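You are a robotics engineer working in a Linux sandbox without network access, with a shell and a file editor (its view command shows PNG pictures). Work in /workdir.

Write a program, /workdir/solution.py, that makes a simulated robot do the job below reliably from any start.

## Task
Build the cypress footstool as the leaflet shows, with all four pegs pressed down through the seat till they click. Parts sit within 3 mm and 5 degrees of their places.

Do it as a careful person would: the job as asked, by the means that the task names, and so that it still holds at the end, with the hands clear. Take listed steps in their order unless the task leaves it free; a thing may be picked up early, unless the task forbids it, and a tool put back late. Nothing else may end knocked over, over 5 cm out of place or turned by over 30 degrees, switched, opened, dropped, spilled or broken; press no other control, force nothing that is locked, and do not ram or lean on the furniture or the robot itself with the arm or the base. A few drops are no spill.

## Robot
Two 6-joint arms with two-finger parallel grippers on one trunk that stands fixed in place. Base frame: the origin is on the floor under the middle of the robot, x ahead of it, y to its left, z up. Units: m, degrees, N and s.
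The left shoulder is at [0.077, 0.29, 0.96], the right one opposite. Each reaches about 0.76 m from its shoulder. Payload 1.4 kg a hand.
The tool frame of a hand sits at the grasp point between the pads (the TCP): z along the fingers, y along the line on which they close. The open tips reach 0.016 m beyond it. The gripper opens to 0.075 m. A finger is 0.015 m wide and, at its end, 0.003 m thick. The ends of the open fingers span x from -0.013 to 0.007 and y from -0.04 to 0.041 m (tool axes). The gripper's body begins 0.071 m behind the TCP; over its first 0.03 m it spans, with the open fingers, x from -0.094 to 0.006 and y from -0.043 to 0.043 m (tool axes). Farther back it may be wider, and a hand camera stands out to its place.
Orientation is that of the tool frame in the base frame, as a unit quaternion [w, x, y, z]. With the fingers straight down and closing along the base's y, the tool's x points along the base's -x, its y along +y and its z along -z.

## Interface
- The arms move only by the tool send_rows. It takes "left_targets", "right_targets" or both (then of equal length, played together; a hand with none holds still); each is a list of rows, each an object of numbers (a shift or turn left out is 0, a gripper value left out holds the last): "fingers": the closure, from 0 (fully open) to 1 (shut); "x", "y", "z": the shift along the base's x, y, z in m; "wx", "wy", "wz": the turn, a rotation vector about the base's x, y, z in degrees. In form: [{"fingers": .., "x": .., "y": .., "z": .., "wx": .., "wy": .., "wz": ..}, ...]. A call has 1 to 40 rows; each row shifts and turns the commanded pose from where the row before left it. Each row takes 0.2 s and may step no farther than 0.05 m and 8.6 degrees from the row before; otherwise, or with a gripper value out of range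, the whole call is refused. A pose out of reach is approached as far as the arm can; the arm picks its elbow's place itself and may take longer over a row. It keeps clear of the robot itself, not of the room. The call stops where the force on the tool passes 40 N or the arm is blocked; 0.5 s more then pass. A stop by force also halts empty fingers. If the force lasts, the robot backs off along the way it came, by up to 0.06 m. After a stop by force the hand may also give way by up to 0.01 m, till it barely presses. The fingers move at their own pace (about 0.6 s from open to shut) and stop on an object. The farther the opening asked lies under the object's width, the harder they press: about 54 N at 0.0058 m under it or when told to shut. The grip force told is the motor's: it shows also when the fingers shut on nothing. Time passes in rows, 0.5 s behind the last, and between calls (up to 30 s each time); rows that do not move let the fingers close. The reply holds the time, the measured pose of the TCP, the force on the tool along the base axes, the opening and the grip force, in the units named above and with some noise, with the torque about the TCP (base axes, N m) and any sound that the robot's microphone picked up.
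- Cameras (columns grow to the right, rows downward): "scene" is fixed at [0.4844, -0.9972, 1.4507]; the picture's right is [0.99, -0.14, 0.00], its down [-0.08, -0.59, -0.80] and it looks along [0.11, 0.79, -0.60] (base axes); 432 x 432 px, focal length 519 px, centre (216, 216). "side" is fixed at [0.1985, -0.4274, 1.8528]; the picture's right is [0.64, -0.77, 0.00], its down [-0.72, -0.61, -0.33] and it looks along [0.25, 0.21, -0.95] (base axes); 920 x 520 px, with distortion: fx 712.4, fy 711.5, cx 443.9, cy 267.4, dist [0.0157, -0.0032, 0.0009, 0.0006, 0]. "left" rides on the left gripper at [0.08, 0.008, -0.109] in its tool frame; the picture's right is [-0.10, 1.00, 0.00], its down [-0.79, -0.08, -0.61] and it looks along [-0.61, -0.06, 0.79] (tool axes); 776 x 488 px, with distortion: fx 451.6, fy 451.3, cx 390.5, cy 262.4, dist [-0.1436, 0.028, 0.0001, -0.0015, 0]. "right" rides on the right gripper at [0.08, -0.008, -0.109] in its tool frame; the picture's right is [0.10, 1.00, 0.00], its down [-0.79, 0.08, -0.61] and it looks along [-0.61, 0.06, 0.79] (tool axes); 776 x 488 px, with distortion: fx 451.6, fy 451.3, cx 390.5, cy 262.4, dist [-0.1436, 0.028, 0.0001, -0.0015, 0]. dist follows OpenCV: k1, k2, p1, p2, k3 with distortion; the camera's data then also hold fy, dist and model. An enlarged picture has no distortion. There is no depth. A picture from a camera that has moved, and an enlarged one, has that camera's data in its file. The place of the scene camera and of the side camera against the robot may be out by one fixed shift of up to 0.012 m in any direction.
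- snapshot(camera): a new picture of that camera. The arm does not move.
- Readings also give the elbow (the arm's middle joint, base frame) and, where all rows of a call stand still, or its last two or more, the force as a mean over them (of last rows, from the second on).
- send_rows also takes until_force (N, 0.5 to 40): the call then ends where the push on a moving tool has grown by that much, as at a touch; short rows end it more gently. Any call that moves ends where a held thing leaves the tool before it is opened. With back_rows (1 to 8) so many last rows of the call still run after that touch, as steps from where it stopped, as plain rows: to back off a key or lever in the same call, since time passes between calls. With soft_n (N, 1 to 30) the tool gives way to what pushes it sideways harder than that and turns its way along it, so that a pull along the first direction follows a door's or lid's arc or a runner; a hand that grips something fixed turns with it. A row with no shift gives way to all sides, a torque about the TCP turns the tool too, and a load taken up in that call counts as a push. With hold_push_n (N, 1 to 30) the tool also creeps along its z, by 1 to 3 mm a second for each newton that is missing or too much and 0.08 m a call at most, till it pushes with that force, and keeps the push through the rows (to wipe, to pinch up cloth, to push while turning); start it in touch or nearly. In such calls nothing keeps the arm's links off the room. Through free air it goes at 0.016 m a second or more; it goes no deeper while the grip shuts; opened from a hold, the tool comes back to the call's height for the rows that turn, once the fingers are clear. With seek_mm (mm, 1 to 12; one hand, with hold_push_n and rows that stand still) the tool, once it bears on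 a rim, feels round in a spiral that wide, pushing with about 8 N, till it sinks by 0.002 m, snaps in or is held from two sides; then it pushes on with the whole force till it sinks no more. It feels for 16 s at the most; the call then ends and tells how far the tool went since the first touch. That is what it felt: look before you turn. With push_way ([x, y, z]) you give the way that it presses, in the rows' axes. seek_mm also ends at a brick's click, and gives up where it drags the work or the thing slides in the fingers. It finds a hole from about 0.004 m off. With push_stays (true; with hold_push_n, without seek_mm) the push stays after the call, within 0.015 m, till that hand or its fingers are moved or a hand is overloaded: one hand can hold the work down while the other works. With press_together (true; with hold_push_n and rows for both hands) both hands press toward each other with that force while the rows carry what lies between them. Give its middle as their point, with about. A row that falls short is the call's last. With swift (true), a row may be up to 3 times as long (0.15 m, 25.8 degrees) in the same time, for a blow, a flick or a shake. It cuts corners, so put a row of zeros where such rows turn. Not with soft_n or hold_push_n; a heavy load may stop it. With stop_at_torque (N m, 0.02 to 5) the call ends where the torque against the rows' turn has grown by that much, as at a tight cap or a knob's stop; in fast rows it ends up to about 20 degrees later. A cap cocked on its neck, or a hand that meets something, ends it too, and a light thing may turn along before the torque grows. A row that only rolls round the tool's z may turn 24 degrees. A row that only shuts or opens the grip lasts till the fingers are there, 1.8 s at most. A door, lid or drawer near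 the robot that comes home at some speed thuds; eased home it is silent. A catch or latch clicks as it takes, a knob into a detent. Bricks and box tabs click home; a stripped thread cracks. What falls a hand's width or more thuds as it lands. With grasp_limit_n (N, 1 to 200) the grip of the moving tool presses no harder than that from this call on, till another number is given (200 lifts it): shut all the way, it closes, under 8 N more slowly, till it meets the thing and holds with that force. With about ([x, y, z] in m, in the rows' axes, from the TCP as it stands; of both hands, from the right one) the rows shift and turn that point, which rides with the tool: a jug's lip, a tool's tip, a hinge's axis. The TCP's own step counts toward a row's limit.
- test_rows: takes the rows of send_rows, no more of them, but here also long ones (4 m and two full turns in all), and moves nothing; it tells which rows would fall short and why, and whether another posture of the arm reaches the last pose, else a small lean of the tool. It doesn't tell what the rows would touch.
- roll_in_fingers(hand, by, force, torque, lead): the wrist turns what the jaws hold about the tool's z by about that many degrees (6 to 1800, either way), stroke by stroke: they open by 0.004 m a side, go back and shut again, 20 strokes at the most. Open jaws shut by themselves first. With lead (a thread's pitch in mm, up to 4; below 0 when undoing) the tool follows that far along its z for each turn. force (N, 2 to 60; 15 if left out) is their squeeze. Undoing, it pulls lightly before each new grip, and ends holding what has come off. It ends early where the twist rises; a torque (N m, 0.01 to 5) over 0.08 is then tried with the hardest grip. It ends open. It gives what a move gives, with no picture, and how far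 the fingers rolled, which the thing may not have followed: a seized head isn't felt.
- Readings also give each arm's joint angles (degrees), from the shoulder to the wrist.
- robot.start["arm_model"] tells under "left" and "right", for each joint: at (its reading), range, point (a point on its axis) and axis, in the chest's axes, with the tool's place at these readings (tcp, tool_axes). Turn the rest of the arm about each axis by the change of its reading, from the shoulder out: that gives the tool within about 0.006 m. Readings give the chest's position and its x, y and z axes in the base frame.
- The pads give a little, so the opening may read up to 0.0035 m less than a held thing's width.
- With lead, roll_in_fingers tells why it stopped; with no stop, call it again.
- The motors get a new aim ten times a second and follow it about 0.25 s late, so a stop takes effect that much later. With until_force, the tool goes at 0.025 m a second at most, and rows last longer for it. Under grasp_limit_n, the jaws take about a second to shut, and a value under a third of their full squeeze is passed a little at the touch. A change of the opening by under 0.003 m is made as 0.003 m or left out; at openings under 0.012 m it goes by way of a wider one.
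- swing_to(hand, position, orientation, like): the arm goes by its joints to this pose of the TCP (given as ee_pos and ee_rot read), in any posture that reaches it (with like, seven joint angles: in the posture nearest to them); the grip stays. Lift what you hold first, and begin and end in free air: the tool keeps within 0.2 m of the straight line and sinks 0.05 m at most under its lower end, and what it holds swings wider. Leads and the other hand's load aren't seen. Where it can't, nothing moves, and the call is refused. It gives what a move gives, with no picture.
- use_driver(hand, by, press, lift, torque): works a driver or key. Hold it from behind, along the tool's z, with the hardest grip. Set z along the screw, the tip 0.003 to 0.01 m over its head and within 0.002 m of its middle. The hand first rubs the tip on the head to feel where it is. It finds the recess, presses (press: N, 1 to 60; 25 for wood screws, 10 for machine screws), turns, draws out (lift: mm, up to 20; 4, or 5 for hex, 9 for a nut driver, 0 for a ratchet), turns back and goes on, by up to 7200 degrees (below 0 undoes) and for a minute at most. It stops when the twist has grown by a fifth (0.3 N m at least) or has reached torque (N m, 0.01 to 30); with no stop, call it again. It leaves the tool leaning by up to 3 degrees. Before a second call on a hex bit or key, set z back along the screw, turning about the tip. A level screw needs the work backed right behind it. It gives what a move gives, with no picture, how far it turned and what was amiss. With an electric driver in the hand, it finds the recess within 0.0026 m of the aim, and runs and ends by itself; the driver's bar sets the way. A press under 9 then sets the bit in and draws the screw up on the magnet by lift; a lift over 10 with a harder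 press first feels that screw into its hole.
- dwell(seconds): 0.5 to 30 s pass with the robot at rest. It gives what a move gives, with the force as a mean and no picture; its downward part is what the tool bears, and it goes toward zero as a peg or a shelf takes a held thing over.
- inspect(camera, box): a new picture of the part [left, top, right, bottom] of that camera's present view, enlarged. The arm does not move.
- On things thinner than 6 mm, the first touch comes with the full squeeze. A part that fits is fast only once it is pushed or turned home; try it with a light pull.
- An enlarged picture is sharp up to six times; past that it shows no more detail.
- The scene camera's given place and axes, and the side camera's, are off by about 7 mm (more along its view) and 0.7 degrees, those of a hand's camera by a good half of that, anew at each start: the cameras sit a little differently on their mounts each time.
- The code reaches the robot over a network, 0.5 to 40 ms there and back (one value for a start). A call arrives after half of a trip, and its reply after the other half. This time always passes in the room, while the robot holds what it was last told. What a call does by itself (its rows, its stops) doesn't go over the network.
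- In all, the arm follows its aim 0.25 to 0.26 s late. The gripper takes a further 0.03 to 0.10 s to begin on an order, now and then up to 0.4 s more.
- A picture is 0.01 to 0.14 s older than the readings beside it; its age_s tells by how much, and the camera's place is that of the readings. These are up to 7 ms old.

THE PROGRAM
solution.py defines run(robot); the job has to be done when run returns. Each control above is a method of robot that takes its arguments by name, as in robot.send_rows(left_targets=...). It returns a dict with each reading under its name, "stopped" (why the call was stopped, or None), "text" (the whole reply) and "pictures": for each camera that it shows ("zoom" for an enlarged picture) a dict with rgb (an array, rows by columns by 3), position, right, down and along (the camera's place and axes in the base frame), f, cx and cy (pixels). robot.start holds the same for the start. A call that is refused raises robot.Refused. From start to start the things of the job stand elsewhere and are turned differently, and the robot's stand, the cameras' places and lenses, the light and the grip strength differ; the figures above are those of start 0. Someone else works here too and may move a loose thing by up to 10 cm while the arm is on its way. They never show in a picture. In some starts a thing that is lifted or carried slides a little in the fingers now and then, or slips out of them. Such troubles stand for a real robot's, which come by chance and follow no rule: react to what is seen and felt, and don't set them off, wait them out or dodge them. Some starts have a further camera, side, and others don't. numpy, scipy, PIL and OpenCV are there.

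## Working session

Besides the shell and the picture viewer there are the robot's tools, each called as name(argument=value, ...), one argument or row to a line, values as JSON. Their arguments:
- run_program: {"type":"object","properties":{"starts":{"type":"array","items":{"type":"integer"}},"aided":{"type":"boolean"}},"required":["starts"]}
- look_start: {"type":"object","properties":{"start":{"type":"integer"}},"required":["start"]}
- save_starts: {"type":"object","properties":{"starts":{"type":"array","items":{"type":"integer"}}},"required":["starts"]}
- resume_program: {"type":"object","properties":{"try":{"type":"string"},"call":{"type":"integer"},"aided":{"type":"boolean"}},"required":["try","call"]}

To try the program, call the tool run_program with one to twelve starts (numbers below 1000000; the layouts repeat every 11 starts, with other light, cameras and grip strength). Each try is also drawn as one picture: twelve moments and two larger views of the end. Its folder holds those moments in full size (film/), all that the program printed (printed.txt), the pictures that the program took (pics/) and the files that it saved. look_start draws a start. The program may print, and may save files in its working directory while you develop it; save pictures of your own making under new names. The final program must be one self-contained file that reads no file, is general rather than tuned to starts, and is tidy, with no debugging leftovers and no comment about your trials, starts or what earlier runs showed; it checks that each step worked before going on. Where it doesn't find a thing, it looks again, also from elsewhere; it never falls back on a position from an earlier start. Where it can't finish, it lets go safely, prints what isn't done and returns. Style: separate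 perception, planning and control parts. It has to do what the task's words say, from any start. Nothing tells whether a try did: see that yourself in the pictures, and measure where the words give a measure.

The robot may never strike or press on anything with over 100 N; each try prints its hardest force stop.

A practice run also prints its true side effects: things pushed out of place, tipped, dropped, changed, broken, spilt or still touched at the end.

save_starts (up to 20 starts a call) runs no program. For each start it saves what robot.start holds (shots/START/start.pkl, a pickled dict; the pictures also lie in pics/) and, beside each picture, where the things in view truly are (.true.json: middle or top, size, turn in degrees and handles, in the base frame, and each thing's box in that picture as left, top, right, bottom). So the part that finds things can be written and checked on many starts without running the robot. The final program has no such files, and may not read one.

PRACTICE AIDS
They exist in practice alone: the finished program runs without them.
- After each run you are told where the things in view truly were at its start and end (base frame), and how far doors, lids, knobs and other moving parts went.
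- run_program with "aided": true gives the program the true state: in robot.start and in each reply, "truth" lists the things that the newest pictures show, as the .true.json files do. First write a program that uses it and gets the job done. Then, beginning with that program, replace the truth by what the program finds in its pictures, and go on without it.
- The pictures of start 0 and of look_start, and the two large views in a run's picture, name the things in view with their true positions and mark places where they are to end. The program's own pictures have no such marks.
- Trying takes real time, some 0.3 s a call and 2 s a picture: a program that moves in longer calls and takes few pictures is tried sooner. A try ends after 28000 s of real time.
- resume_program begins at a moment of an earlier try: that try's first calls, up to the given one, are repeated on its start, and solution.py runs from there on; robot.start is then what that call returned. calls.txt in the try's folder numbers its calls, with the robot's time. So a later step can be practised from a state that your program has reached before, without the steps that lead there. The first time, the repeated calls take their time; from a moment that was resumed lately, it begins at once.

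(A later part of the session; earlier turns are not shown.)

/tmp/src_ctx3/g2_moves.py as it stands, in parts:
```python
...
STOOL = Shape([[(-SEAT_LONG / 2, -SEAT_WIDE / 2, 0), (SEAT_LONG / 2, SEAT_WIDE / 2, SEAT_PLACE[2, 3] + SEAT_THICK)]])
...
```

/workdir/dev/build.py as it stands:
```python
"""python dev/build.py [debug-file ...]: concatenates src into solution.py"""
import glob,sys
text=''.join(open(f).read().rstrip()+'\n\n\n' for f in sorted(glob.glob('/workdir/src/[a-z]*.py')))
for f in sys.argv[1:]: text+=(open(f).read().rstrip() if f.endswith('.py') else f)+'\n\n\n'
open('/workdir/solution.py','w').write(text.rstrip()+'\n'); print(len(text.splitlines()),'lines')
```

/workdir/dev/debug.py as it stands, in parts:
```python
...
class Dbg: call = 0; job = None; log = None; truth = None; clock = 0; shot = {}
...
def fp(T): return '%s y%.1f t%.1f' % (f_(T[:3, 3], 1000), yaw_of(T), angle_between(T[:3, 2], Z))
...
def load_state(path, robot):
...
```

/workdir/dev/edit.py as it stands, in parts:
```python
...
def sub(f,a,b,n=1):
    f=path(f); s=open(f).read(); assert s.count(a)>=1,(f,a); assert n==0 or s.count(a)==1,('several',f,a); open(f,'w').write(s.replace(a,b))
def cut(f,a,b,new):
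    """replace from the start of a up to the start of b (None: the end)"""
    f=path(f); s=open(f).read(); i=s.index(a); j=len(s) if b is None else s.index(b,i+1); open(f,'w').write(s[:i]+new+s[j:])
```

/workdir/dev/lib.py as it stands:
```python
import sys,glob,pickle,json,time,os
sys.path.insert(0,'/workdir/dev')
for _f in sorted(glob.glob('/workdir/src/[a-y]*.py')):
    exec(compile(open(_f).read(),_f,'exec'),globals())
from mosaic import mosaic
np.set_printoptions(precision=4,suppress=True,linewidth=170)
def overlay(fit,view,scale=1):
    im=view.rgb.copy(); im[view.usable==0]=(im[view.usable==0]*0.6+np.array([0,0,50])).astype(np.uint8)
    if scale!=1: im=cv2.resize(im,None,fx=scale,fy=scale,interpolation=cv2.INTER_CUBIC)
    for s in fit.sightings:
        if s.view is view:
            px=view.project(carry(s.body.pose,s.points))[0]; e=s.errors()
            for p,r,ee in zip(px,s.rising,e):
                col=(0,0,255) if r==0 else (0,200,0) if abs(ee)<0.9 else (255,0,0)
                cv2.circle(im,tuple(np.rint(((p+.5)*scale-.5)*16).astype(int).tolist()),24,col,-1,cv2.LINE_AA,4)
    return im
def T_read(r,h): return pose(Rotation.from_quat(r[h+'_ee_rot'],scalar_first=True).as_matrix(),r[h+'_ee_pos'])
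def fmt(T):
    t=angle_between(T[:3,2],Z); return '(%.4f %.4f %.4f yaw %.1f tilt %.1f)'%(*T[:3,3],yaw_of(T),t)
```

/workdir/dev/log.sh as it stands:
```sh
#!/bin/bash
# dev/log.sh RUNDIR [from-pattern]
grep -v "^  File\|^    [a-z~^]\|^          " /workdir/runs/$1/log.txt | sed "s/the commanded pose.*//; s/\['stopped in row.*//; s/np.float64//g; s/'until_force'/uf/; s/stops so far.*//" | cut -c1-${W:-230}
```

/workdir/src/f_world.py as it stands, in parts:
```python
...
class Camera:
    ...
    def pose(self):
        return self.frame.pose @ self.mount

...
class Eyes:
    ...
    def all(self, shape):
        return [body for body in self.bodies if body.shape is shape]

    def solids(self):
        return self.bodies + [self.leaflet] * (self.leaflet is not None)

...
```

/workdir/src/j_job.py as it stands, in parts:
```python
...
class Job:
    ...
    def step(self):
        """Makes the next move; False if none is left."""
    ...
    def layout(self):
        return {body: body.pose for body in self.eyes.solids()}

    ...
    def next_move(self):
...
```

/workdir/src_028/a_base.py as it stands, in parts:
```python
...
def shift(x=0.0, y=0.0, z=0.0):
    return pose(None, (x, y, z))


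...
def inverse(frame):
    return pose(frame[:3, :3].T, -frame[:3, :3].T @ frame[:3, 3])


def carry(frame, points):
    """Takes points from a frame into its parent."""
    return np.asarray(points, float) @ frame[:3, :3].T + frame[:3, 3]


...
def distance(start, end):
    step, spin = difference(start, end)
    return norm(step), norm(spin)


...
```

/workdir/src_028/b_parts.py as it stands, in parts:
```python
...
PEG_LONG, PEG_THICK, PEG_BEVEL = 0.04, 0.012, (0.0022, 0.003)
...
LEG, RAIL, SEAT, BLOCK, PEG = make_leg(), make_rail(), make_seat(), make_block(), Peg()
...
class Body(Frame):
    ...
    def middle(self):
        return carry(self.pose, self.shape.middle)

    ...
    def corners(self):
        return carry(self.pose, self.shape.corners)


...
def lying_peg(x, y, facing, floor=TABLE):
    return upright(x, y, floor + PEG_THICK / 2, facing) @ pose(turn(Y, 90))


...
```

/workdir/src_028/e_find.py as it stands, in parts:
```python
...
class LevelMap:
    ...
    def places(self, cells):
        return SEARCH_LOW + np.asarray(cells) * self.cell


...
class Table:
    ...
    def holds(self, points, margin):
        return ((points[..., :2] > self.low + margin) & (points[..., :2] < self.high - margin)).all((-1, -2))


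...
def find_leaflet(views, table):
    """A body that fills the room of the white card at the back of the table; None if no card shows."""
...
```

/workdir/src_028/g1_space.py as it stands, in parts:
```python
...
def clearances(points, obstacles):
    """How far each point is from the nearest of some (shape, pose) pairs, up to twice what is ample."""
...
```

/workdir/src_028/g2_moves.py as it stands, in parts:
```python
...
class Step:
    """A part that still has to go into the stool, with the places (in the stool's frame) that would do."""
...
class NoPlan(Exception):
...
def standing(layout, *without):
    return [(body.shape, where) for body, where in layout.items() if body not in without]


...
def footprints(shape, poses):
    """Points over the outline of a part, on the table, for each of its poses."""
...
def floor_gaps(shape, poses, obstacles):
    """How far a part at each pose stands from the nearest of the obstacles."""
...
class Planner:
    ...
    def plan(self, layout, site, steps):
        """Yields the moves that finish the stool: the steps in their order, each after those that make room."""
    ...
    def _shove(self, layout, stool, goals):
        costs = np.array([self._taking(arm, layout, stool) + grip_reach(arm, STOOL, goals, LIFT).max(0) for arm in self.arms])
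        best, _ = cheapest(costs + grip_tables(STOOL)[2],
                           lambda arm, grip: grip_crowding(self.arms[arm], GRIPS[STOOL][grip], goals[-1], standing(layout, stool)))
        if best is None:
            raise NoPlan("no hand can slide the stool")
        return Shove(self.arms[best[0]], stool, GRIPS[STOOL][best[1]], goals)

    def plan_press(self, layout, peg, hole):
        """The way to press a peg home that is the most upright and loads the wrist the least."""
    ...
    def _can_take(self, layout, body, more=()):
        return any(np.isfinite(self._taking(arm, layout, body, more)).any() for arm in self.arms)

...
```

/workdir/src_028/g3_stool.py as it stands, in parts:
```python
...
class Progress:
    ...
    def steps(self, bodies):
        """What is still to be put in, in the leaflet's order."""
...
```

View /workdir/view/m1.png

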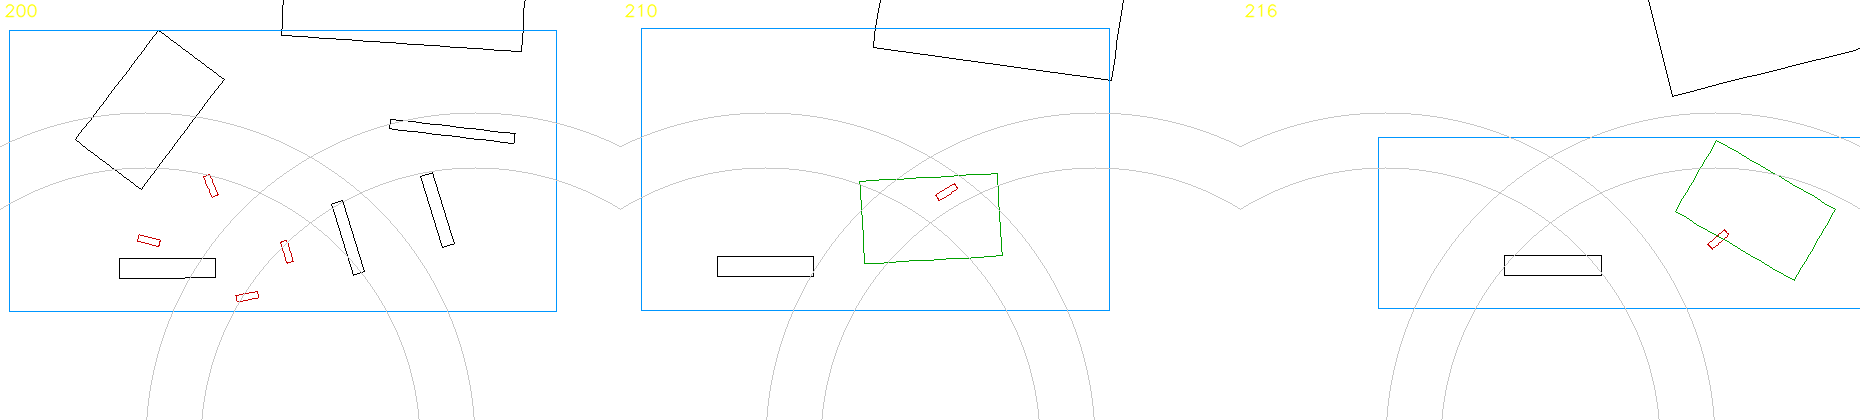

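```bash
cd /workdir; dev/ed <<'E'
cut('g2','''        """A slide of the stool over the table, to where a peg''','''        raise NoPlan("a peg lies where no hand can take it")''','''        """A slide of the stool over the table, along its legs and then across them, to where a peg that lies under it can be put in."""
        where, peg, others = layout[stool], step.body, standing(layout, stool, step.body)
        for x, y in sorted(itertools.product(np.linspace(-0.2, 0.2, 9), np.linspace(-0.15, 0.15, 11)), key=norm)[1:]:
            swept = np.array([where @ shift(x * max(share - 1, 0), y * min(share, 1)) for share in np.linspace(0.1, 2, 20)])
            goal, moved = swept[-1], {**layout, stool: swept[-1]}
            brushed = any(0.005 < distance(where, passed)[0] and clearances(peg.corners, [(STOOL, passed)]).min() < 0.001 for passed in swept)
            if brushed or floor_gaps(STOOL, swept, others).min() < 0.005 or not self.table.holds(footprints(STOOL, swept), 0.01).all():
                continue
            with suppress(NoPlan):
                if self._can_take(moved, peg):
                    shove = self._shove(layout, stool, [swept[9]] * bool(x * y) + [goal])
                    *_, last = self.plan(moved, goal, [step])
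                    self.plan_press(moved, peg, goal @ last.place)
                    return shove
''')
sub('f_','''            self.leaflet = find_leaflet(views, self.table)
''','''            self.leaflet = find_leaflet(views, self.table)
            self.table.high[0] = max(body.corners[:, 0].min() if body is self.leaflet else body.corners[:, 0].max() for body in self.solids())
''')
E
grep -n "import" src/a_base.py; awk '/def uncover/{f=1} /def jiggle/{f=0} f' src/g2_moves.py; cat dev/edit.py | head -30
```

```text
3:import itertools
4:import math
5:from dataclasses import dataclass, replace
6:from functools import cache, cached_property
8:import cv2
9:import numpy as np
10:from scipy import fft
11:from scipy.sparse.csgraph import dijkstra
12:from scipy.spatial.transform import Rotation
    def uncover(self, layout, stool, step):
        """A slide of the stool over the table, along its legs and then across them, to where a peg that lies under it can be put in."""
        where, peg, others = layout[stool], step.body, standing(layout, stool, step.body)
        for x, y in sorted(itertools.product(np.linspace(-0.2, 0.2, 9), np.linspace(-0.15, 0.15, 11)), key=norm)[1:]:
            swept = np.array([where @ shift(x * max(share - 1, 0), y * min(share, 1)) for share in np.linspace(0.1, 2, 20)])
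            goal, moved = swept[-1], {**layout, stool: swept[-1]}
            brushed = any(0.005 < distance(where, passed)[0] and clearances(peg.corners, [(STOOL, passed)]).min() < 0.001 for passed in swept)
            if brushed or floor_gaps(STOOL, swept, others).min() < 0.005 or not self.table.holds(footprints(STOOL, swept), 0.01).all():
                continue
            with suppress(NoPlan):
                if self._can_take(moved, peg):
                    shove = self._shove(layout, stool, [swept[9]] * bool(x * y) + [goal])
                    *_, last = self.plan(moved, goal, [step])
                    self.plan_press(moved, peg, goal @ last.place)
                    return shove
        raise NoPlan("a peg lies where no hand can take it")

import glob
def path(f):
    if '/' in f: return '/workdir/'+f
    g=glob.glob('/workdir/src/%s*.py'%f); assert len(g)==1,g; return g[0]
def sub(f,a,b,n=1):
    f=path(f); s=open(f).read(); assert s.count(a)>=1,(f,a); assert n==0 or s.count(a)==1,('several',f,a); open(f,'w').write(s.replace(a,b))
def cut(f,a,b,new):
    """replace from the start of a up to the start of b (None: the end)"""
    f=path(f); s=open(f).read(); i=s.index(a); j=len(s) if b is None else s.index(b,i+1); open(f,'w').write(s[:i]+new+s[j:])
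```

```bash
cd /workdir; dev/ed <<'E'
cut('g2','''        where, peg, others = layout[stool], step.body''','''            with suppress(NoPlan):''','''        where, peg, others = layout[stool], step.body, standing(layout, stool, step.body)
        core = carry(layout[peg], np.linspace(-0.38, 0.38, 5)[:, None] * Z * PEG_LONG)
        for x, y in sorted(itertools.product(np.linspace(-0.2, 0.2, 9), np.linspace(-0.15, 0.15, 11)), key=norm)[1:]:
            swept = np.array([where @ shift(x * max(share - 1, 0), y * min(share, 1)) for share in np.linspace(0.1, 2, 20)])
            goal, moved = swept[-1], {**layout, stool: swept[-1]}
            brushed = clearances(core, [(STOOL, passed) for passed in swept]).min() < PEG_THICK / 4
            if brushed or floor_gaps(STOOL, swept, others).min() < 0.005 or not self.table.holds(footprints(STOOL, swept), 0).all():
                continue
''')
sub('a_','''from dataclasses''','''from contextlib import suppress
from dataclasses''')
E
cd dev; cat > t9.py <<'E'
from off import *
from plan1 import describe
R=np.random.default_rng(0)
for s in sys.argv[1:]:
    job,_=load_state(f'/workdir/mc/{s}.pkl',None); Dbg.job=job; e=job.eyes
    e.table.high[0]=max(b.corners[:,0].min() if b is e.leaflet else b.corners[:,0].max() for b in e.solids()); job.planner=Planner(job.arms,e.table)
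    peg,=e.all(PEG); st=job.progress.stool
    for k in range(9):
        t=time.time()
        try:
            m=job.next_move(); out=[fp(inverse(st.pose)@g) for g in m.goals] if isinstance(m,Shove) else 'direct'
        except NoPlan as x: out=x
        print(s,fp(inverse(st.pose)@peg.pose),out,'%.1fs'%(time.time()-t),flush=True)
        while True:
            peg.pose=lying_peg(*carry(st.pose,np.r_[R.uniform(-0.14,0.14),R.uniform(-0.09,0.09),0])[:2],R.uniform(0,360))
            if clearances(peg.corners,[(STOOL,st.pose)]).min()>0.001 and clearances(peg.middle[None],[(STOOL,st.pose)]).min()>0.007: break
E
python t9.py 210 216
```

```text
210 [31.5 46.9 6.0] y-150.5 t90.0 a peg lies where no hand can take it 1.7s
210 [38.3 -41.4 6.0] y101.4 t90.0 ['[0.0 60.0 0.0] y-0.0 t0.0'] 0.6s
210 [-135.4 56.4 6.0] y55.3 t90.0 ['[50.0 0.0 0.0] y-0.0 t0.0'] 0.6s
210 [29.9 41.3 6.0] y-77.6 t90.0 a peg lies where no hand can take it 0.6s
210 [121.8 56.9 6.0] y87.7 t90.0 ['[-50.0 0.0 0.0] y-0.0 t0.0'] 0.7s
210 [100.1 -84.0 6.0] y-10.6 t90.0 ['[-50.0 0.0 0.0] y-0.0 t0.0'] 0.5s
210 [-56.1 -13.9 6.0] y96.9 t90.0 a peg lies where no hand can take it 1.1s
210 [32.3 -20.9 6.0] y85.7 t90.0 a peg lies where no hand can take it 1.1s
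210 [134.6 33.4 6.0] y-39.1 t90.0 ['[-50.0 0.0 0.0] y-0.0 t0.0'] 0.5s
216 [31.7 79.8 6.0] y-108.8 t90.0 ['[-0.0 -30.0 0.0] y-0.0 t0.0'] 1.4s
216 [-4.0 70.1 6.0] y-83.5 t90.0 ['[-0.0 -30.0 0.0] y-0.0 t0.0'] 0.4s
216 [-39.8 12.9 6.0] y56.1 t90.0 ['[-0.0 -90.0 0.0] y-0.0 t0.0'] 0.5s
216 [26.4 -29.2 6.0] y81.2 t90.0 a peg lies where no hand can take it 0.3s
216 [-116.5 59.9 6.0] y-136.4 t90.0 ['[-0.0 -30.0 0.0] y-0.0 t0.0', '[50.0 -30.0 0.0] y-0.0 t0.0'] 0.7s
216 [-45.9 -62.9 6.0] y102.3 t90.0 ['[0.0 30.0 0.0] y-0.0 t0.0', '[150.0 30.0 0.0] y-0.0 t0.0'] 0.6s
216 [-26.7 -54.3 6.0] y-27.1 t90.0 ['[0.0 30.0 0.0] y-0.0 t0.0', '[150.0 30.0 0.0] y-0.0 t0.0'] 0.6s
216 [22.5 -36.2 6.0] y-177.9 t90.0 a peg lies where no hand can take it 0.3s
216 [-110.5 23.2 6.0] y-86.0 t90.0 ['[-0.0 -60.0 0.0] y-0.0 t0.0', '[50.0 -60.0 0.0] y-0.0 t0.0'] 0.5s
```

```bash
cd /workdir/dev; cat > t6.py <<'E'
from off import *
job,_=load_state(f'/workdir/mc/210.pkl',None); Dbg.job=job; e=job.eyes; P=job.planner; layout=job.layout(); pr=job.progress
peg,=e.all(PEG); stool=pr.stool; print(fp(stool.pose),e.table)
step=pr.steps(e.bodies)[0]; turned=inverse(stool.pose)@pr.site; step=Step(peg,[turned@p for p in step.places]); print(fp(stool.pose@step.places[0]))
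where,others=layout[stool],standing(layout,stool,peg)
core = carry(layout[peg], np.linspace(-0.38, 0.38, 5)[:, None] * Z * PEG_LONG)
for y in np.linspace(-0.15, 0.15, 11):
  row=[]
  for x in np.linspace(-0.2, 0.2, 9):
    swept = np.array([where @ shift(x * max(share - 1, 0), y * min(share, 1)) for share in np.linspace(0.1, 2, 20)])
    goal, moved = swept[-1], {**layout, stool: swept[-1]}
    r='ok'
    if clearances(core, [(STOOL, passed) for passed in swept]).min() < PEG_THICK / 4: r='brush'
    elif floor_gaps(STOOL, swept, others).min() < 0.005: r='other'
    elif not P.table.holds(footprints(STOOL, swept), 0).all(): r='table'
    elif not P._can_take(moved,peg): r='take'
    else:
        try:
            P._shove(layout, stool, [swept[9]] * bool(x * y) + [goal]); *_, last = P.plan(moved, goal, [step]); P.plan_press(moved, peg, goal @ last.place)
        except NoPlan as z: r=str(z).split()[3]
    row.append('%-6s'%r)
  print('%.2f'%y,*row)
E
python t6.py; grep -n "STOOL" ../src/b_parts.py
```

```text
[466.1 -1.8 740.0] y-86.7 t0.0 Table(low=array([ 0.3  , -0.326]), high=array([0.812, 0.524]))
[425.1 -89.3 890.0] y93.3 t0.0
-0.15 other  other  other  table  table  table  table  table  table 
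-0.12 other  other  other  table  table  table  table  table  table 
-0.09 other  other  other  table  table  table  table  table  table 
-0.06 other  other  other  take   take   take   take   take   table 
-0.03 brush  brush  brush  take   take   take   brush  brush  brush 
0.00 brush  brush  brush  brush  take   take   brush  brush  brush 
0.03 brush  brush  brush  brush  take   take   brush  brush  brush 
0.06 brush  brush  brush  brush  take   take   brush  brush  brush 
0.09 brush  brush  brush  brush  take   take   brush  brush  brush 
0.12 brush  brush  brush  brush  take   take   take   brush  brush 
0.15 slide  slide  take   take   take   take   take   slide  slide 
182:STOOL = joined([(LEG, place) for place in LEG_PLACES] + [(RAIL, RAIL_PLACE), (SEAT, SEAT_PLACE)])
183:NAMES = {LEG: "leg", RAIL: "rail", SEAT: "seat", BLOCK: "block", PEG: "peg", STOOL: "stool"}
```

```bash
cd /workdir; dev/ed <<'E'
sub('g2','''itertools.product(np.linspace(-0.2, 0.2, 9), np.linspace(-0.15, 0.15, 11))''','''itertools.product(np.linspace(-0.3, 0.3, 13), np.linspace(-0.16, 0.16, 17))''')
E
cd dev; python t9.py 210 216
```

```text
210 [31.5 46.9 6.0] y-150.5 t90.0 ['[0.0 -80.0 0.0] y-0.0 t0.0'] 2.2s
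210 [38.3 -41.4 6.0] y101.4 t90.0 ['[0.0 60.0 0.0] y-0.0 t0.0'] 0.8s
210 [-135.4 56.4 6.0] y55.3 t90.0 ['[50.0 0.0 0.0] y-0.0 t0.0'] 1.0s
210 [29.9 41.3 6.0] y-77.6 t90.0 a peg lies where no hand can take it 1.6s
210 [121.8 56.9 6.0] y87.7 t90.0 ['[-50.0 0.0 0.0] y-0.0 t0.0'] 1.0s
210 [100.1 -84.0 6.0] y-10.6 t90.0 ['[0.0 40.0 0.0] y-0.0 t0.0'] 0.7s
210 [-56.1 -13.9 6.0] y96.9 t90.0 ['[-0.0 80.0 0.0] y-0.0 t0.0', '[-150.0 80.0 0.0] y-0.0 t0.0'] 2.1s
210 [32.3 -20.9 6.0] y85.7 t90.0 ['[-0.0 80.0 0.0] y-0.0 t0.0'] 1.1s
210 [134.6 33.4 6.0] y-39.1 t90.0 ['[-50.0 0.0 0.0] y-0.0 t0.0'] 0.7s
216 [31.7 79.8 6.0] y-108.8 t90.0 ['[-0.0 -20.0 0.0] y-0.0 t0.0'] 2.1s
216 [-4.0 70.1 6.0] y-83.5 t90.0 ['[-0.0 -40.0 0.0] y-0.0 t0.0'] 0.7s
216 [-39.8 12.9 6.0] y56.1 t90.0 a peg lies where no hand can take it 0.9s
216 [26.4 -29.2 6.0] y81.2 t90.0 a peg lies where no hand can take it 0.8s
216 [-116.5 59.9 6.0] y-136.4 t90.0 ['[-0.0 -20.0 0.0] y-0.0 t0.0', '[50.0 -20.0 0.0] y-0.0 t0.0'] 1.1s
216 [-45.9 -62.9 6.0] y102.3 t90.0 ['[0.0 40.0 0.0] y-0.0 t0.0', '[100.0 40.0 0.0] y-0.0 t0.0'] 1.1s
216 [-26.7 -54.3 6.0] y-27.1 t90.0 ['[0.0 40.0 0.0] y-0.0 t0.0', '[150.0 40.0 0.0] y-0.0 t0.0'] 0.7s
216 [22.5 -36.2 6.0] y-177.9 t90.0 ['[0.0 40.0 0.0] y-0.0 t0.0', '[200.0 40.0 0.0] y-0.0 t0.0'] 0.9s
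216 [-110.5 23.2 6.0] y-86.0 t90.0 ['[-0.0 -60.0 0.0] y-0.0 t0.0', '[50.0 -60.0 0.0] y-0.0 t0.0'] 0.6s
```

```bash
cd /workdir; python dev/build.py dev/debug.py LAST_TROUBLE=12 LAST_CALL=1000 && rm -rf src_028 && cp -r src src_029
```

```text
3252 lines
```

run_program(
  starts=[93,94,95,96,97,98,99,100,101,102,104,114],
)

```text
start 93: the program ran to its end; ended at 557 s after 390 calls; force stops 0; side effects: none; picture: runs/029_start93/film.png
truly, at the start (base frame, m): footstool leg middle [0.559, 0.034, 0.806], turned -87.0 degrees; footstool leg middle [0.402, -0.251, 0.806], turned -67.0 degrees; footstool rail middle [0.606, -0.114, 0.762], turned 143.0 degrees; footstool seat middle [0.564, 0.271, 0.751], turned 81.0 degrees; cherry peg middle [0.471, 0.086, 0.746], turned -57.0 degrees; cherry peg middle [0.357, 0.032, 0.746], turned 174.0 degrees; cherry peg middle [0.382, 0.084, 0.746], turned -62.0 degrees; cherry peg middle [0.413, 0.304, 0.746], turned 171.0 degrees
truly, at the end (base frame, m): footstool leg middle [0.398, -0.088, 0.806], turned -75.0 degrees; footstool leg middle [0.441, -0.253, 0.806], turned -75.0 degrees; footstool rail middle [0.419, -0.17, 0.845], turned -76.0 degrees; footstool seat middle [0.419, -0.171, 0.879], turned -75.0 degrees; cherry peg middle [0.396, -0.264, 0.871], turned -133.0 degrees; cherry peg middle [0.354, -0.1, 0.871], turned 104.0 degrees; cherry peg middle [0.485, -0.241, 0.871], turned -98.0 degrees; cherry peg middle [0.443, -0.077, 0.871], turned 60.0 degrees
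Looking again: the peg is not where it was.
The stool is built, and all four pegs have clicked home.
calls 390 clock 557.3

start 94: the program ran to its end; ended at 553 s after 400 calls; force stops 0; side effects: none; picture: runs/029_start94/film.png
truly, at the start (base frame, m): footstool leg middle [0.576, 0.153, 0.806], turned -79.0 degrees; footstool leg middle [0.576, -0.06, 0.806], turned -80.0 degrees; footstool rail middle [0.491, -0.221, 0.762], turned -167.0 degrees; footstool seat middle [0.619, 0.396, 0.751], turned 137.0 degrees; cherry peg middle [0.437, 0.272, 0.746], turned 163.0 degrees; cherry peg middle [0.356, 0.081, 0.746], turned 122.0 degrees; cherry peg middle [0.435, 0.494, 0.746], turned 144.0 degrees; cherry peg middle [0.421, 0.375, 0.746], turned -106.0 degrees
truly, at the end (base frame, m): footstool leg middle [0.478, 0.051, 0.806], turned -90.0 degrees; footstool leg middle [0.48, -0.118, 0.806], turned -89.0 degrees; footstool rail middle [0.479, -0.034, 0.845], turned -89.0 degrees; footstool seat middle [0.479, -0.033, 0.879], turned 91.0 degrees; cherry peg middle [0.432, 0.051, 0.871], turned -168.0 degrees; cherry peg middle [0.526, -0.118, 0.871], turned -91.0 degrees; cherry peg middle [0.524, 0.052, 0.871], turned 97.0 degrees; cherry peg middle [0.434, -0.119, 0.871], turned 123.0 degrees
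Looking again: the rail is not where it was expected.
The stool is built, and all four pegs have clicked home.
calls 400 clock 552.5

start 95: the program ran to its end; ended at 575 s after 410 calls; force stops 0; side effects: none; picture: runs/029_start95/film.png
truly, at the start (base frame, m): footstool leg middle [0.54, 0.049, 0.806], turned -119.0 degrees; footstool leg middle [0.469, -0.248, 0.806], turned -91.0 degrees; footstool rail middle [0.505, -0.387, 0.762], turned -17.0 degrees; footstool seat middle [0.613, 0.226, 0.751], turned -178.0 degrees; cherry peg middle [0.315, 0.247, 0.746], turned -144.0 degrees; cherry peg middle [0.386, 0.105, 0.746], turned -38.0 degrees; cherry peg middle [0.509, -0.079, 0.746], turned 160.0 degrees; cherry peg middle [0.393, -0.02, 0.746], turned 146.0 degrees
truly, at the end (base frame, m): footstool leg middle [0.407, -0.097, 0.806], turned -75.0 degrees; footstool leg middle [0.451, -0.261, 0.806], turned -75.0 degrees; footstool rail middle [0.429, -0.179, 0.845], turned 105.0 degrees; footstool seat middle [0.429, -0.179, 0.879], turned 105.0 degrees; cherry peg middle [0.363, -0.109, 0.871], turned -136.0 degrees; cherry peg middle [0.406, -0.273, 0.871], turned 34.0 degrees; cherry peg middle [0.495, -0.249, 0.871], turned -121.0 degrees; cherry peg middle [0.451, -0.085, 0.871], turned 60.0 degrees
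Looking again: the peg was not between the fingers.
The stool is built, and all four pegs have clicked home.
calls 410 clock 575.5

start 96: the program ran to its end; ended at 562 s after 419 calls; force stops 0; side effects: none; picture: runs/029_start96/film.png
truly, at the start (base frame, m): footstool leg middle [0.522, 0.123, 0.806], turned -91.0 degrees; footstool leg middle [0.496, -0.175, 0.806], turned -105.0 degrees; footstool rail middle [0.574, 0.019, 0.762], turned -168.0 degrees; footstool seat middle [0.663, 0.288, 0.751], turned -157.0 degrees; cherry peg middle [0.476, 0.226, 0.746], turned -14.0 degrees; cherry peg middle [0.318, 0.235, 0.746], turned -35.0 degrees; cherry peg middle [0.401, 0.047, 0.746], turned -136.0 degrees; cherry peg middle [0.35, 0.159, 0.746], turned -145.0 degrees
truly, at the end (base frame, m): footstool leg middle [0.443, 0.081, 0.806], turned -90.0 degrees; footstool leg middle [0.442, -0.089, 0.806], turned -90.0 degrees; footstool rail middle [0.442, -0.004, 0.845], turned 90.0 degrees; footstool seat middle [0.442, -0.004, 0.879], turned 90.0 degrees; cherry peg middle [0.396, -0.089, 0.871], turned -172.0 degrees; cherry peg middle [0.488, -0.089, 0.871], turned -86.0 degrees; cherry peg middle [0.489, 0.081, 0.871], turned -165.0 degrees; cherry peg middle [0.397, 0.081, 0.871], turned 74.0 degrees
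Looking again: the peg is not where it was expected.
The stool is built, and all four pegs have clicked home.
calls 419 clock 562.3

start 97: the program ran to its end; ended at 585 s after 432 calls; force stops 0; side effects: none; picture: runs/029_start97/film.png
truly, at the start (base frame, m): footstool leg middle [0.536, 0.069, 0.806], turned -85.0 degrees; footstool leg middle [0.39, -0.169, 0.806], turned -70.0 degrees; footstool rail middle [0.562, -0.226, 0.762], turned -68.0 degrees; footstool seat middle [0.662, 0.282, 0.751], turned -37.0 degrees; cherry peg middle [0.323, 0.106, 0.746], turned -146.0 degrees; cherry peg middle [0.425, 0.284, 0.746], turned -6.0 degrees; cherry peg middle [0.404, 0.034, 0.746], turned -62.0 degrees; cherry peg middle [0.392, -0.056, 0.746], turned -132.0 degrees
truly, at the end (base frame, m): footstool leg middle [0.409, -0.097, 0.806], turned -75.0 degrees; footstool leg middle [0.454, -0.261, 0.806], turned -75.0 degrees; footstool rail middle [0.431, -0.179, 0.845], turned 105.0 degrees; footstool seat middle [0.432, -0.179, 0.879], turned -75.0 degrees; cherry peg middle [0.454, -0.085, 0.871], turned 150.0 degrees; cherry peg middle [0.365, -0.11, 0.871], turned 56.0 degrees; cherry peg middle [0.498, -0.249, 0.871], turned -90.0 degrees; cherry peg middle [0.409, -0.273, 0.871], turned -90.0 degrees
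The stool is built, and all four pegs have clicked home.
calls 432 clock 584.9

start 98: the program ran to its end; ended at 553 s after 389 calls; force stops 0; side effects: none; picture: runs/029_start98/film.png
truly, at the start (base frame, m): footstool leg middle [0.521, 0.057, 0.806], turned -98.0 degrees; footstool leg middle [0.422, -0.211, 0.806], turned -88.0 degrees; footstool rail middle [0.588, -0.306, 0.762], turned 120.0 degrees; footstool seat middle [0.606, 0.213, 0.751], turned 170.0 degrees; cherry peg middle [0.388, 0.178, 0.746], turned 103.0 degrees; cherry peg middle [0.403, 0.287, 0.746], turned -136.0 degrees; cherry peg middle [0.312, 0.377, 0.746], turned 170.0 degrees; cherry peg middle [0.406, 0.007, 0.746], turned 15.0 degrees
truly, at the end (base frame, m): footstool leg middle [0.403, -0.109, 0.806], turned -75.0 degrees; footstool leg middle [0.446, -0.274, 0.806], turned -75.0 degrees; footstool rail middle [0.425, -0.191, 0.845], turned -75.0 degrees; footstool seat middle [0.425, -0.192, 0.879], turned 105.0 degrees; cherry peg middle [0.402, -0.285, 0.871], turned -124.0 degrees; cherry peg middle [0.448, -0.098, 0.871], turned 151.0 degrees; cherry peg middle [0.491, -0.262, 0.871], turned -121.0 degrees
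Looking again: the seat slipped out of the fingers.
Looking again: the peg slipped out of the fingers.
The stool is built, and all four pegs have clicked home.
calls 389 clock 553.0

start 99: the program ran to its end; ended at 564 s after 427 calls; force stops 0; side effects: none; picture: runs/029_start99/film.png
truly, at the start (base frame, m): footstool leg middle [0.507, -0.158, 0.806], turned -99.0 degrees; footstool leg middle [0.439, -0.446, 0.806], turned -51.0 degrees; footstool rail middle [0.505, -0.261, 0.762], turned -29.0 degrees; footstool seat middle [0.512, 0.029, 0.751], turned 97.0 degrees; cherry peg middle [0.489, 0.239, 0.746], turned -110.0 degrees; cherry peg middle [0.348, -0.292, 0.746], turned 176.0 degrees; cherry peg middle [0.38, 0.189, 0.746], turned -16.0 degrees; cherry peg middle [0.313, -0.385, 0.746], turned -15.0 degrees
truly, at the end (base frame, m): footstool leg middle [0.401, -0.475, 0.806], turned -120.0 degrees; footstool leg middle [0.486, -0.328, 0.806], turned -120.0 degrees; footstool rail middle [0.444, -0.402, 0.845], turned 60.0 degrees; footstool seat middle [0.443, -0.402, 0.879], turned 60.0 degrees; cherry peg middle [0.526, -0.351, 0.871], turned 68.0 degrees; cherry peg middle [0.447, -0.305, 0.871], turned -165.0 degrees; cherry peg middle [0.441, -0.498, 0.871], turned 150.0 degrees; cherry peg middle [0.361, -0.452, 0.871], turned -102.0 degrees
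Looking again: the peg does not go in.
Looking again: the peg slipped out of the fingers.
The stool is built, and all four pegs have clicked home.
calls 427 clock 564.4

start 100: the program ran to its end; ended at 587 s after 466 calls; force stops 0; side effects: none; picture: runs/029_start100/film.png
truly, at the start (base frame, m): footstool leg middle [0.556, 0.004, 0.806], turned -65.0 degrees; footstool leg middle [0.406, -0.234, 0.806], turned -65.0 degrees; footstool rail middle [0.429, -0.13, 0.762], turned -15.0 degrees; footstool seat middle [0.592, 0.202, 0.751], turned -142.0 degrees; cherry peg middle [0.315, 0.118, 0.746], turned -3.0 degrees; cherry peg middle [0.403, -0.021, 0.746], turned -53.0 degrees; cherry peg middle [0.343, -0.011, 0.746], turned 114.0 degrees; cherry peg middle [0.411, 0.031, 0.746], turned 50.0 degrees
truly, at the end (base frame, m): footstool leg middle [0.464, -0.337, 0.806], turned -90.0 degrees; footstool leg middle [0.464, -0.167, 0.806], turned -90.0 degrees; footstool rail middle [0.464, -0.252, 0.845], turned 90.0 degrees; footstool seat middle [0.464, -0.252, 0.879], turned -90.0 degrees; cherry peg middle [0.51, -0.337, 0.871], turned -116.0 degrees; cherry peg middle [0.417, -0.167, 0.871], turned 149.0 degrees; cherry peg middle [0.51, -0.167, 0.871], turned 146.0 degrees
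The stool is built, and all four pegs have clicked home.
calls 466 clock 586.9

start 101: the program ran to its end; ended at 609 s after 443 calls; force stops 0; side effects: none; picture: runs/029_start101/film.png
truly, at the start (base frame, m): footstool leg middle [0.593, 0.04, 0.806], turned -109.0 degrees; footstool leg middle [0.504, -0.146, 0.806], turned -62.0 degrees; footstool rail middle [0.586, -0.267, 0.762], turned -155.0 degrees; footstool seat middle [0.556, 0.342, 0.751], turned -45.0 degrees; cherry peg middle [0.538, 0.145, 0.746], turned 24.0 degrees; cherry peg middle [0.394, -0.002, 0.746], turned -38.0 degrees; cherry peg middle [0.453, -0.008, 0.746], turned -53.0 degrees; cherry peg middle [0.396, -0.159, 0.746], turned -46.0 degrees
truly, at the end (base frame, m): footstool leg middle [0.479, -0.031, 0.806], turned -75.0 degrees; footstool leg middle [0.524, -0.195, 0.806], turned -75.0 degrees; footstool rail middle [0.502, -0.113, 0.845], turned 105.0 degrees; footstool seat middle [0.502, -0.113, 0.879], turned -75.0 degrees; cherry peg middle [0.435, -0.043, 0.871], turned 58.0 degrees; cherry peg middle [0.568, -0.183, 0.871], turned -29.0 degrees; cherry peg middle [0.48, -0.207, 0.871], turned -98.0 degrees; cherry peg middle [0.524, -0.019, 0.871], turned 134.0 degrees
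Looking again: the seat is not where it was expected.
The stool is built, and all four pegs have clicked home.
calls 443 clock 609.3

start 102: the program ran to its end; ended at 579 s after 424 calls; force stops 0; side effects: none; picture: runs/029_start102/film.png
truly, at the start (base frame, m): footstool leg middle [0.561, -0.024, 0.806], turned -87.0 degrees; footstool leg middle [0.398, -0.339, 0.806], turned -77.0 degrees; footstool rail middle [0.583, -0.178, 0.762], turned -25.0 degrees; footstool seat middle [0.493, 0.227, 0.751], turned 109.0 degrees; cherry peg middle [0.464, 0.042, 0.746], turned -87.0 degrees; cherry peg middle [0.387, 0.012, 0.746], turned -161.0 degrees; cherry peg middle [0.36, -0.098, 0.746], turned -13.0 degrees; cherry peg middle [0.327, 0.204, 0.746], turned -13.0 degrees
truly, at the end (base frame, m): footstool leg middle [0.503, -0.253, 0.806], turned -105.0 degrees; footstool leg middle [0.459, -0.417, 0.806], turned -105.0 degrees; footstool rail middle [0.48, -0.335, 0.845], turned 75.0 degrees; footstool seat middle [0.481, -0.335, 0.879], turned -105.0 degrees; cherry peg middle [0.414, -0.405, 0.871], turned -139.0 degrees; cherry peg middle [0.503, -0.429, 0.871], turned -159.0 degrees; cherry peg middle [0.547, -0.265, 0.871], turned 120.0 degrees; cherry peg middle [0.458, -0.241, 0.871], turned 63.0 degrees
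Looking again: the seat is not where it was expected.
The stool is built, and all four pegs have clicked home.
calls 424 clock 578.9

start 104: the program ran to its end; ended at 578 s after 411 calls; force stops 0; side effects: none; picture: runs/029_start104/film.png
truly, at the start (base frame, m): footstool leg middle [0.559, 0.034, 0.806], turned -86.0 degrees; footstool leg middle [0.402, -0.251, 0.806], turned -67.0 degrees; footstool rail middle [0.606, -0.113, 0.762], turned 143.0 degrees; footstool seat middle [0.564, 0.271, 0.751], turned 81.0 degrees; cherry peg middle [0.471, 0.086, 0.746], turned -57.0 degrees; cherry peg middle [0.357, 0.032, 0.746], turned 174.0 degrees; cherry peg middle [0.382, 0.084, 0.746], turned -62.0 degrees; cherry peg middle [0.413, 0.304, 0.746], turned 171.0 degrees
truly, at the end (base frame, m): footstool leg middle [0.486, -0.244, 0.806], turned -60.0 degrees; footstool leg middle [0.402, -0.097, 0.806], turned -60.0 degrees; footstool rail middle [0.444, -0.17, 0.845], turned 120.0 degrees; footstool seat middle [0.444, -0.17, 0.879], turned -60.0 degrees; cherry peg middle [0.526, -0.22, 0.871], turned -118.0 degrees; cherry peg middle [0.362, -0.12, 0.871], turned 136.0 degrees; cherry peg middle [0.447, -0.267, 0.871], turned -119.0 degrees; cherry peg middle [0.441, -0.074, 0.871], turned 59.0 degrees
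Looking again: the peg is not where it was expected.
The stool is built, and all four pegs have clicked home.
calls 411 clock 577.9

start 114: the program ran to its end; ended at 718 s after 552 calls; force stops 0; side effects: none; picture: runs/029_start114/film.png
truly, at the start (base frame, m): footstool leg middle [0.609, -0.03, 0.806], turned -61.0 degrees; footstool leg middle [0.461, -0.398, 0.806], turned -93.0 degrees; footstool rail middle [0.486, -0.144, 0.762], turned -160.0 degrees; footstool seat middle [0.693, 0.19, 0.751], turned -112.0 degrees; cherry peg middle [0.478, 0.222, 0.746], turned 13.0 degrees; cherry peg middle [0.524, 0.11, 0.746], turned 15.0 degrees; cherry peg middle [0.477, -0.048, 0.746], turned -76.0 degrees; cherry peg middle [0.655, -0.192, 0.746], turned 56.0 degrees
truly, at the end (base frame, m): footstool leg middle [0.49, -0.283, 0.806], turned -89.0 degrees; footstool leg middle [0.493, -0.452, 0.806], turned -90.0 degrees; footstool rail middle [0.491, -0.368, 0.845], turned -89.0 degrees; footstool seat middle [0.492, -0.367, 0.879], turned 91.0 degrees; cherry peg middle [0.536, -0.282, 0.871], turned 136.0 degrees; cherry peg middle [0.539, -0.452, 0.871], turned -122.0 degrees; cherry peg middle [0.444, -0.283, 0.871], turned 134.0 degrees; cherry peg middle [0.447, -0.453, 0.871], turned -153.0 degrees
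Looking again: the rail is not where it was expected.
Looking again: a peg did not click.
The stool is built, and all four pegs have clicked home.
calls 552 clock 718.3
```

```bash
cd /workdir; ls runs/029_start98/film | tail -4; python - <<'E'
import cv2,numpy as np
ims=[cv2.imread(f'runs/029_start{s}/film.png')[600:] for s in (98,100)]
w=min(i.shape[1] for i in ims)
cv2.imwrite('view/m1.png',np.vstack([i[:,:w] for i in ims]))
E
W=170 dev/log.sh 029_start99 | grep -B48 -A22 'does not go in'
```

```text
08_311s.png
09_366s.png
10_455s.png
11_553s.png
   230 317s r n1 cmd[-1.2 0.4 -3.8] 0.3d got[-1.9 0.8 -3.0] F[-0 -1 1] w32.0 g0    
   231 318s r n1 cmd[0.5 -0.2 -0.5] 0.2d got[0.3 -0.7 -1.6] F[0 0 -0] w32.0 g0    
   232 320s r n8 cmd[-0.0 -0.0 -8.0] 0.0d got[0.2 -0.9 -0.9] F[-0 0 2] w32.0 g0 {uf: 8} STOP in row 5 (right hand): touch  
   233 322s r n1 cmd[0.0 0.0 0.0] 0.0d got[0.5 0.1 -0.1] F[-0 2 2] w10.8 g20 {'grasp_limit_n': 6}   
   234 322s r n1 cmd[0.0 0.0 0.0] 0.0d got[-0.1 -0.4 0.0] F[0 0 -0] w10.4 g48 {'grasp_limit_n': 200}   
   235 324s r n2 cmd[0.1 0.0 24.9] 0.0d got[-0.6 0.4 24.9] F[0 -0 -0] w10.4 g48    
fit_in right   
   236 333s r n40 cmd[177.6 -70.1 171.0] 165.8d got[177.0 -69.5 170.8] F[-4 -1 -0] w10.4 g48    
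   237 334s r n3 cmd[7.7 4.5 -5.8] 13.2d got[8.1 4.2 -5.6] F[-2 -1 0] w10.4 g48    
 look 239 rc 0.7s P* 0.93/30 d[0.8 -0.8 -8.2] 0.4 S 0.96/441 tool r[0.9 -0.6 0.4] 0.4 s[2 4 5]
   240 335s r n1 cmd[-0.2 0.1 -8.2] 0.8d got[0.0 -0.5 -7.9] F[0 -0 0] w10.4 g48    
 look 243 rci 1.0s P* 0.84/42 d[-0.2 1.3 -0.7] 2.4 S 0.97/516 tool r[-0.2 0.8 0.0] 0.2 s[1 1 1]
   244 338s r n1 cmd[-0.3 0.5 -1.1] 2.0d got[-0.9 0.4 -1.3] F[-2 -2 0] w10.4 g48    
   245 338s r n1 cmd[0.4 0.0 0.1] 0.5d got[0.7 0.6 -1.0] F[0 -0 0] w10.4 g48    
   246 339s r n1 cmd[-0.0 -0.3 0.8] 0.2d got[0.4 -0.1 0.4] F[-2 -0 0] w10.4 g47    
   247 340s r n5 cmd[-0.1 -0.0 -9.1] 0.0d got[-0.4 0.3 -5.7] F[-0 0 2] w10.4 g49 {uf: 8}   
   248 343s r n8 cmd[-0.1 -0.0 -7.4] 0.0d got[-0.1 -1.9 -2.0] F[-0 3 4] w10.4 g48 {uf: 8}   
   249 343s r n1 cmd[0.1 0.0 9.2] 0.0d got[0.4 1.5 1.7] F[-0 -0 -1] w10.4 g48    
   250 344s r n1 cmd[-0.2 -0.9 4.5] 0.7d got[-0.9 -0.1 2.8] F[-0 -0 0] w10.4 g47    
   251 345s r n1 cmd[0.7 -0.2 5.1] 1.0d got[0.8 -0.3 6.7] F[2 1 -1] w10.4 g48    
 look 253 rc 0.7s P* 0.91/32 d[0.5 1.6 -1.0] 0.4 S 0.96/439 tool r[0.4 1.6 -0.9] 0.3 s[2 3 3]
   254 346s r n1 cmd[0.4 -1.9 -0.7] 1.0d got[0.0 -2.9 0.1] F[-0 -1 0] w10.4 g47    
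   255 347s r n1 cmd[0.3 0.6 -0.5] 0.1d got[0.6 0.8 0.1] F[-2 -1 -0] w10.4 g48    
 look 258 rci 1.0s P* 0.81/42 d[0.0 0.3 -0.0] 2.6 S 0.96/528 tool r[0.1 -0.2 0.8] 0.1 s[1 1 2]
   259 349s r n1 cmd[-0.3 1.1 -2.4] 2.7d got[0.1 1.7 -3.8] F[-2 0 -1] w10.4 g47    
   260 350s r n1 cmd[-0.2 -0.3 0.8] 0.3d got[0.1 0.1 0.5] F[-2 -1 0] w10.4 g48    
   261 351s r n1 cmd[-0.2 -0.3 0.5] 0.2d got[-0.4 0.0 -0.6] F[1 -0 -1] w10.4 g48    
   262 352s r n1 cmd[0.0 -0.3 0.9] 0.2d got[-0.8 -1.3 2.2] F[1 -0 -1] w10.4 g48    
   263 352s r n1 cmd[0.5 0.5 -0.4] 0.1d got[1.1 0.7 0.9] F[0 -0 -1] w10.4 g48    
   264 353s r n1 cmd[-0.2 0.1 -0.9] 0.1d got[-0.1 -0.3 -0.4] F[0 -0 0] w10.4 g47    
   265 354s r n1 cmd[-0.1 0.3 -0.7] 0.1d got[0.1 0.8 -1.4] F[-1 1 0] w10.4 g48    
   266 355s r n5 cmd[-0.1 -0.0 -9.7] 0.0d got[-0.4 -0.6 -5.9] F[-1 1 2] w10.4 g48 {uf: 8}   
   267 357s r n8 cmd[-0.1 -0.0 -7.9] 0.0d got[0.3 -1.7 -1.2] F[-2 4 5] w10.4 g48 {uf: 8}   
   268 358s r n1 cmd[0.1 0.0 7.9] 0.0d got[0.4 -0.5 1.7] F[0 0 2] w10.4 g48    
   269 359s r n1 cmd[-0.5 2.6 6.7] 1.7d got[0.2 4.0 1.9] F[-1 -1 -1] w10.4 g48    
   270 360s r n1 cmd[-0.4 -0.8 2.9] 0.6d got[-0.1 0.5 2.5] F[1 1 0] w10.4 g48    
   271 360s r n1 cmd[-0.3 -1.1 1.4] 0.6d got[-0.5 -0.8 1.5] F[2 0 0] w10.4 g47    
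   272 361s r n1 cmd[0.0 -0.6 0.5] 0.4d got[0.0 -0.6 0.6] F[-0 0 -1] w10.4 g48    
 look 274 rc 0.8s P* 0.94/32 d[0.2 0.5 0.3] 0.7 S 0.94/441 tool
   275 363s r n1 cmd[-0.1 -0.8 -1.2] 1.1d got[0.1 0.1 -1.2] F[-1 -1 1] w10.4 g48    
   276 364s r n1 cmd[-0.1 -0.5 -0.0] 0.2d got[-0.6 -1.2 -0.8] F[2 1 -0] w10.4 g48    
   277 364s r n1 cmd[0.3 0.2 0.4] 0.3d got[-0.4 0.2 -0.1] F[2 1 1] w10.4 g48    
   278 365s r n1 cmd[0.5 0.1 0.5] 0.2d got[0.2 -0.1 0.0] F[-0 -1 -0] w10.4 g47    
   279 366s r n1 cmd[0.4 0.2 0.5] 0.2d got[1.5 -0.3 2.3] F[-2 -1 1] w10.4 g48    
   280 366s r n1 cmd[-0.5 0.4 -0.9] 0.2d got[-0.7 0.7 -1.0] F[2 2 0] w10.4 g48    
   281 368s r n6 cmd[-0.1 -0.0 -10.5] 0.0d got[-0.4 -0.7 -6.4] F[-2 1 3] w10.4 g47 {uf: 8}   
   282 371s r n9 cmd[-0.1 -0.0 -8.1] 0.0d got[0.0 -1.3 -1.3] F[-1 3 6] w10.4 g47 {uf: 8}   
   283 371s r n1 cmd[0.1 0.0 7.8] 0.0d got[0.0 0.3 2.0] F[0 0 1] w10.4 g48    
!! TROUBLE at 283 the peg does not go in < transfer fit_in
== step at call 283 371s 22:32:05
withdraw left 
withdraw right 
survey 
park left   
   284 373s l n6 cmd[19.1 75.9 -61.9] 29.7d got[17.9 74.3 -61.0] F[-1 0 -1] w75.0 g0    
 look 288 iclr 1.3s B 0.91/100 d[-0.1 -0.3 -0.0] 0.1 P 0.92/31 d[0.3 -1.0 0.0] 0.2 S 0.93/661 d[0.4 -0.1 0.0] 0.1 tool l[-0.0 -0.6 0.6] 0.2 s[3 2 3] r[0.3 1.4 0.2] 0.2 s[
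put_down right  
   289 384s r n40 cmd[-126.5 135.4 -119.4] 87.3d got[-117.6 142.8 -124.4] F[2 2 -1] w0.0 g42  STOP in row 38 (right hand): the held thing left the tool; 
!! TROUBLE at 289 the peg slipped out of the fingers < recover put_down bring approach travel follow send
== step at call 289 384s 22:32:36
withdraw left 
withdraw right 
   290 387s r n12 cmd[-76.1 -23.7 159.3] 0.1d got[-74.3 -25.0 160.0] F[-1 -0 -1] w0.0 g42    
survey 
park left   
park right   
   291 390s r n10 cmd[-96.0 -83.3 31.2] 53.3d got[-96.7 -82.1 31.1] F[0 0 1] w75.0 g0    
 look 295 iclr 0.8s B 0.96/262 d[0.3 0.0 -0.0] 0.1 P 0.94/57 S 0.91/730 tool r[-0.1 -0.1 0.9] 0.5 s[3 2 3]
 look 295 iclr 0.7s B 0.96/262 P 0.95/57 S 0.91/730 P 1.00/38 tool
= site [439.7 -397.6 740.0] y59.3 t0.0 built 4  {0, 1} 
park left    
```

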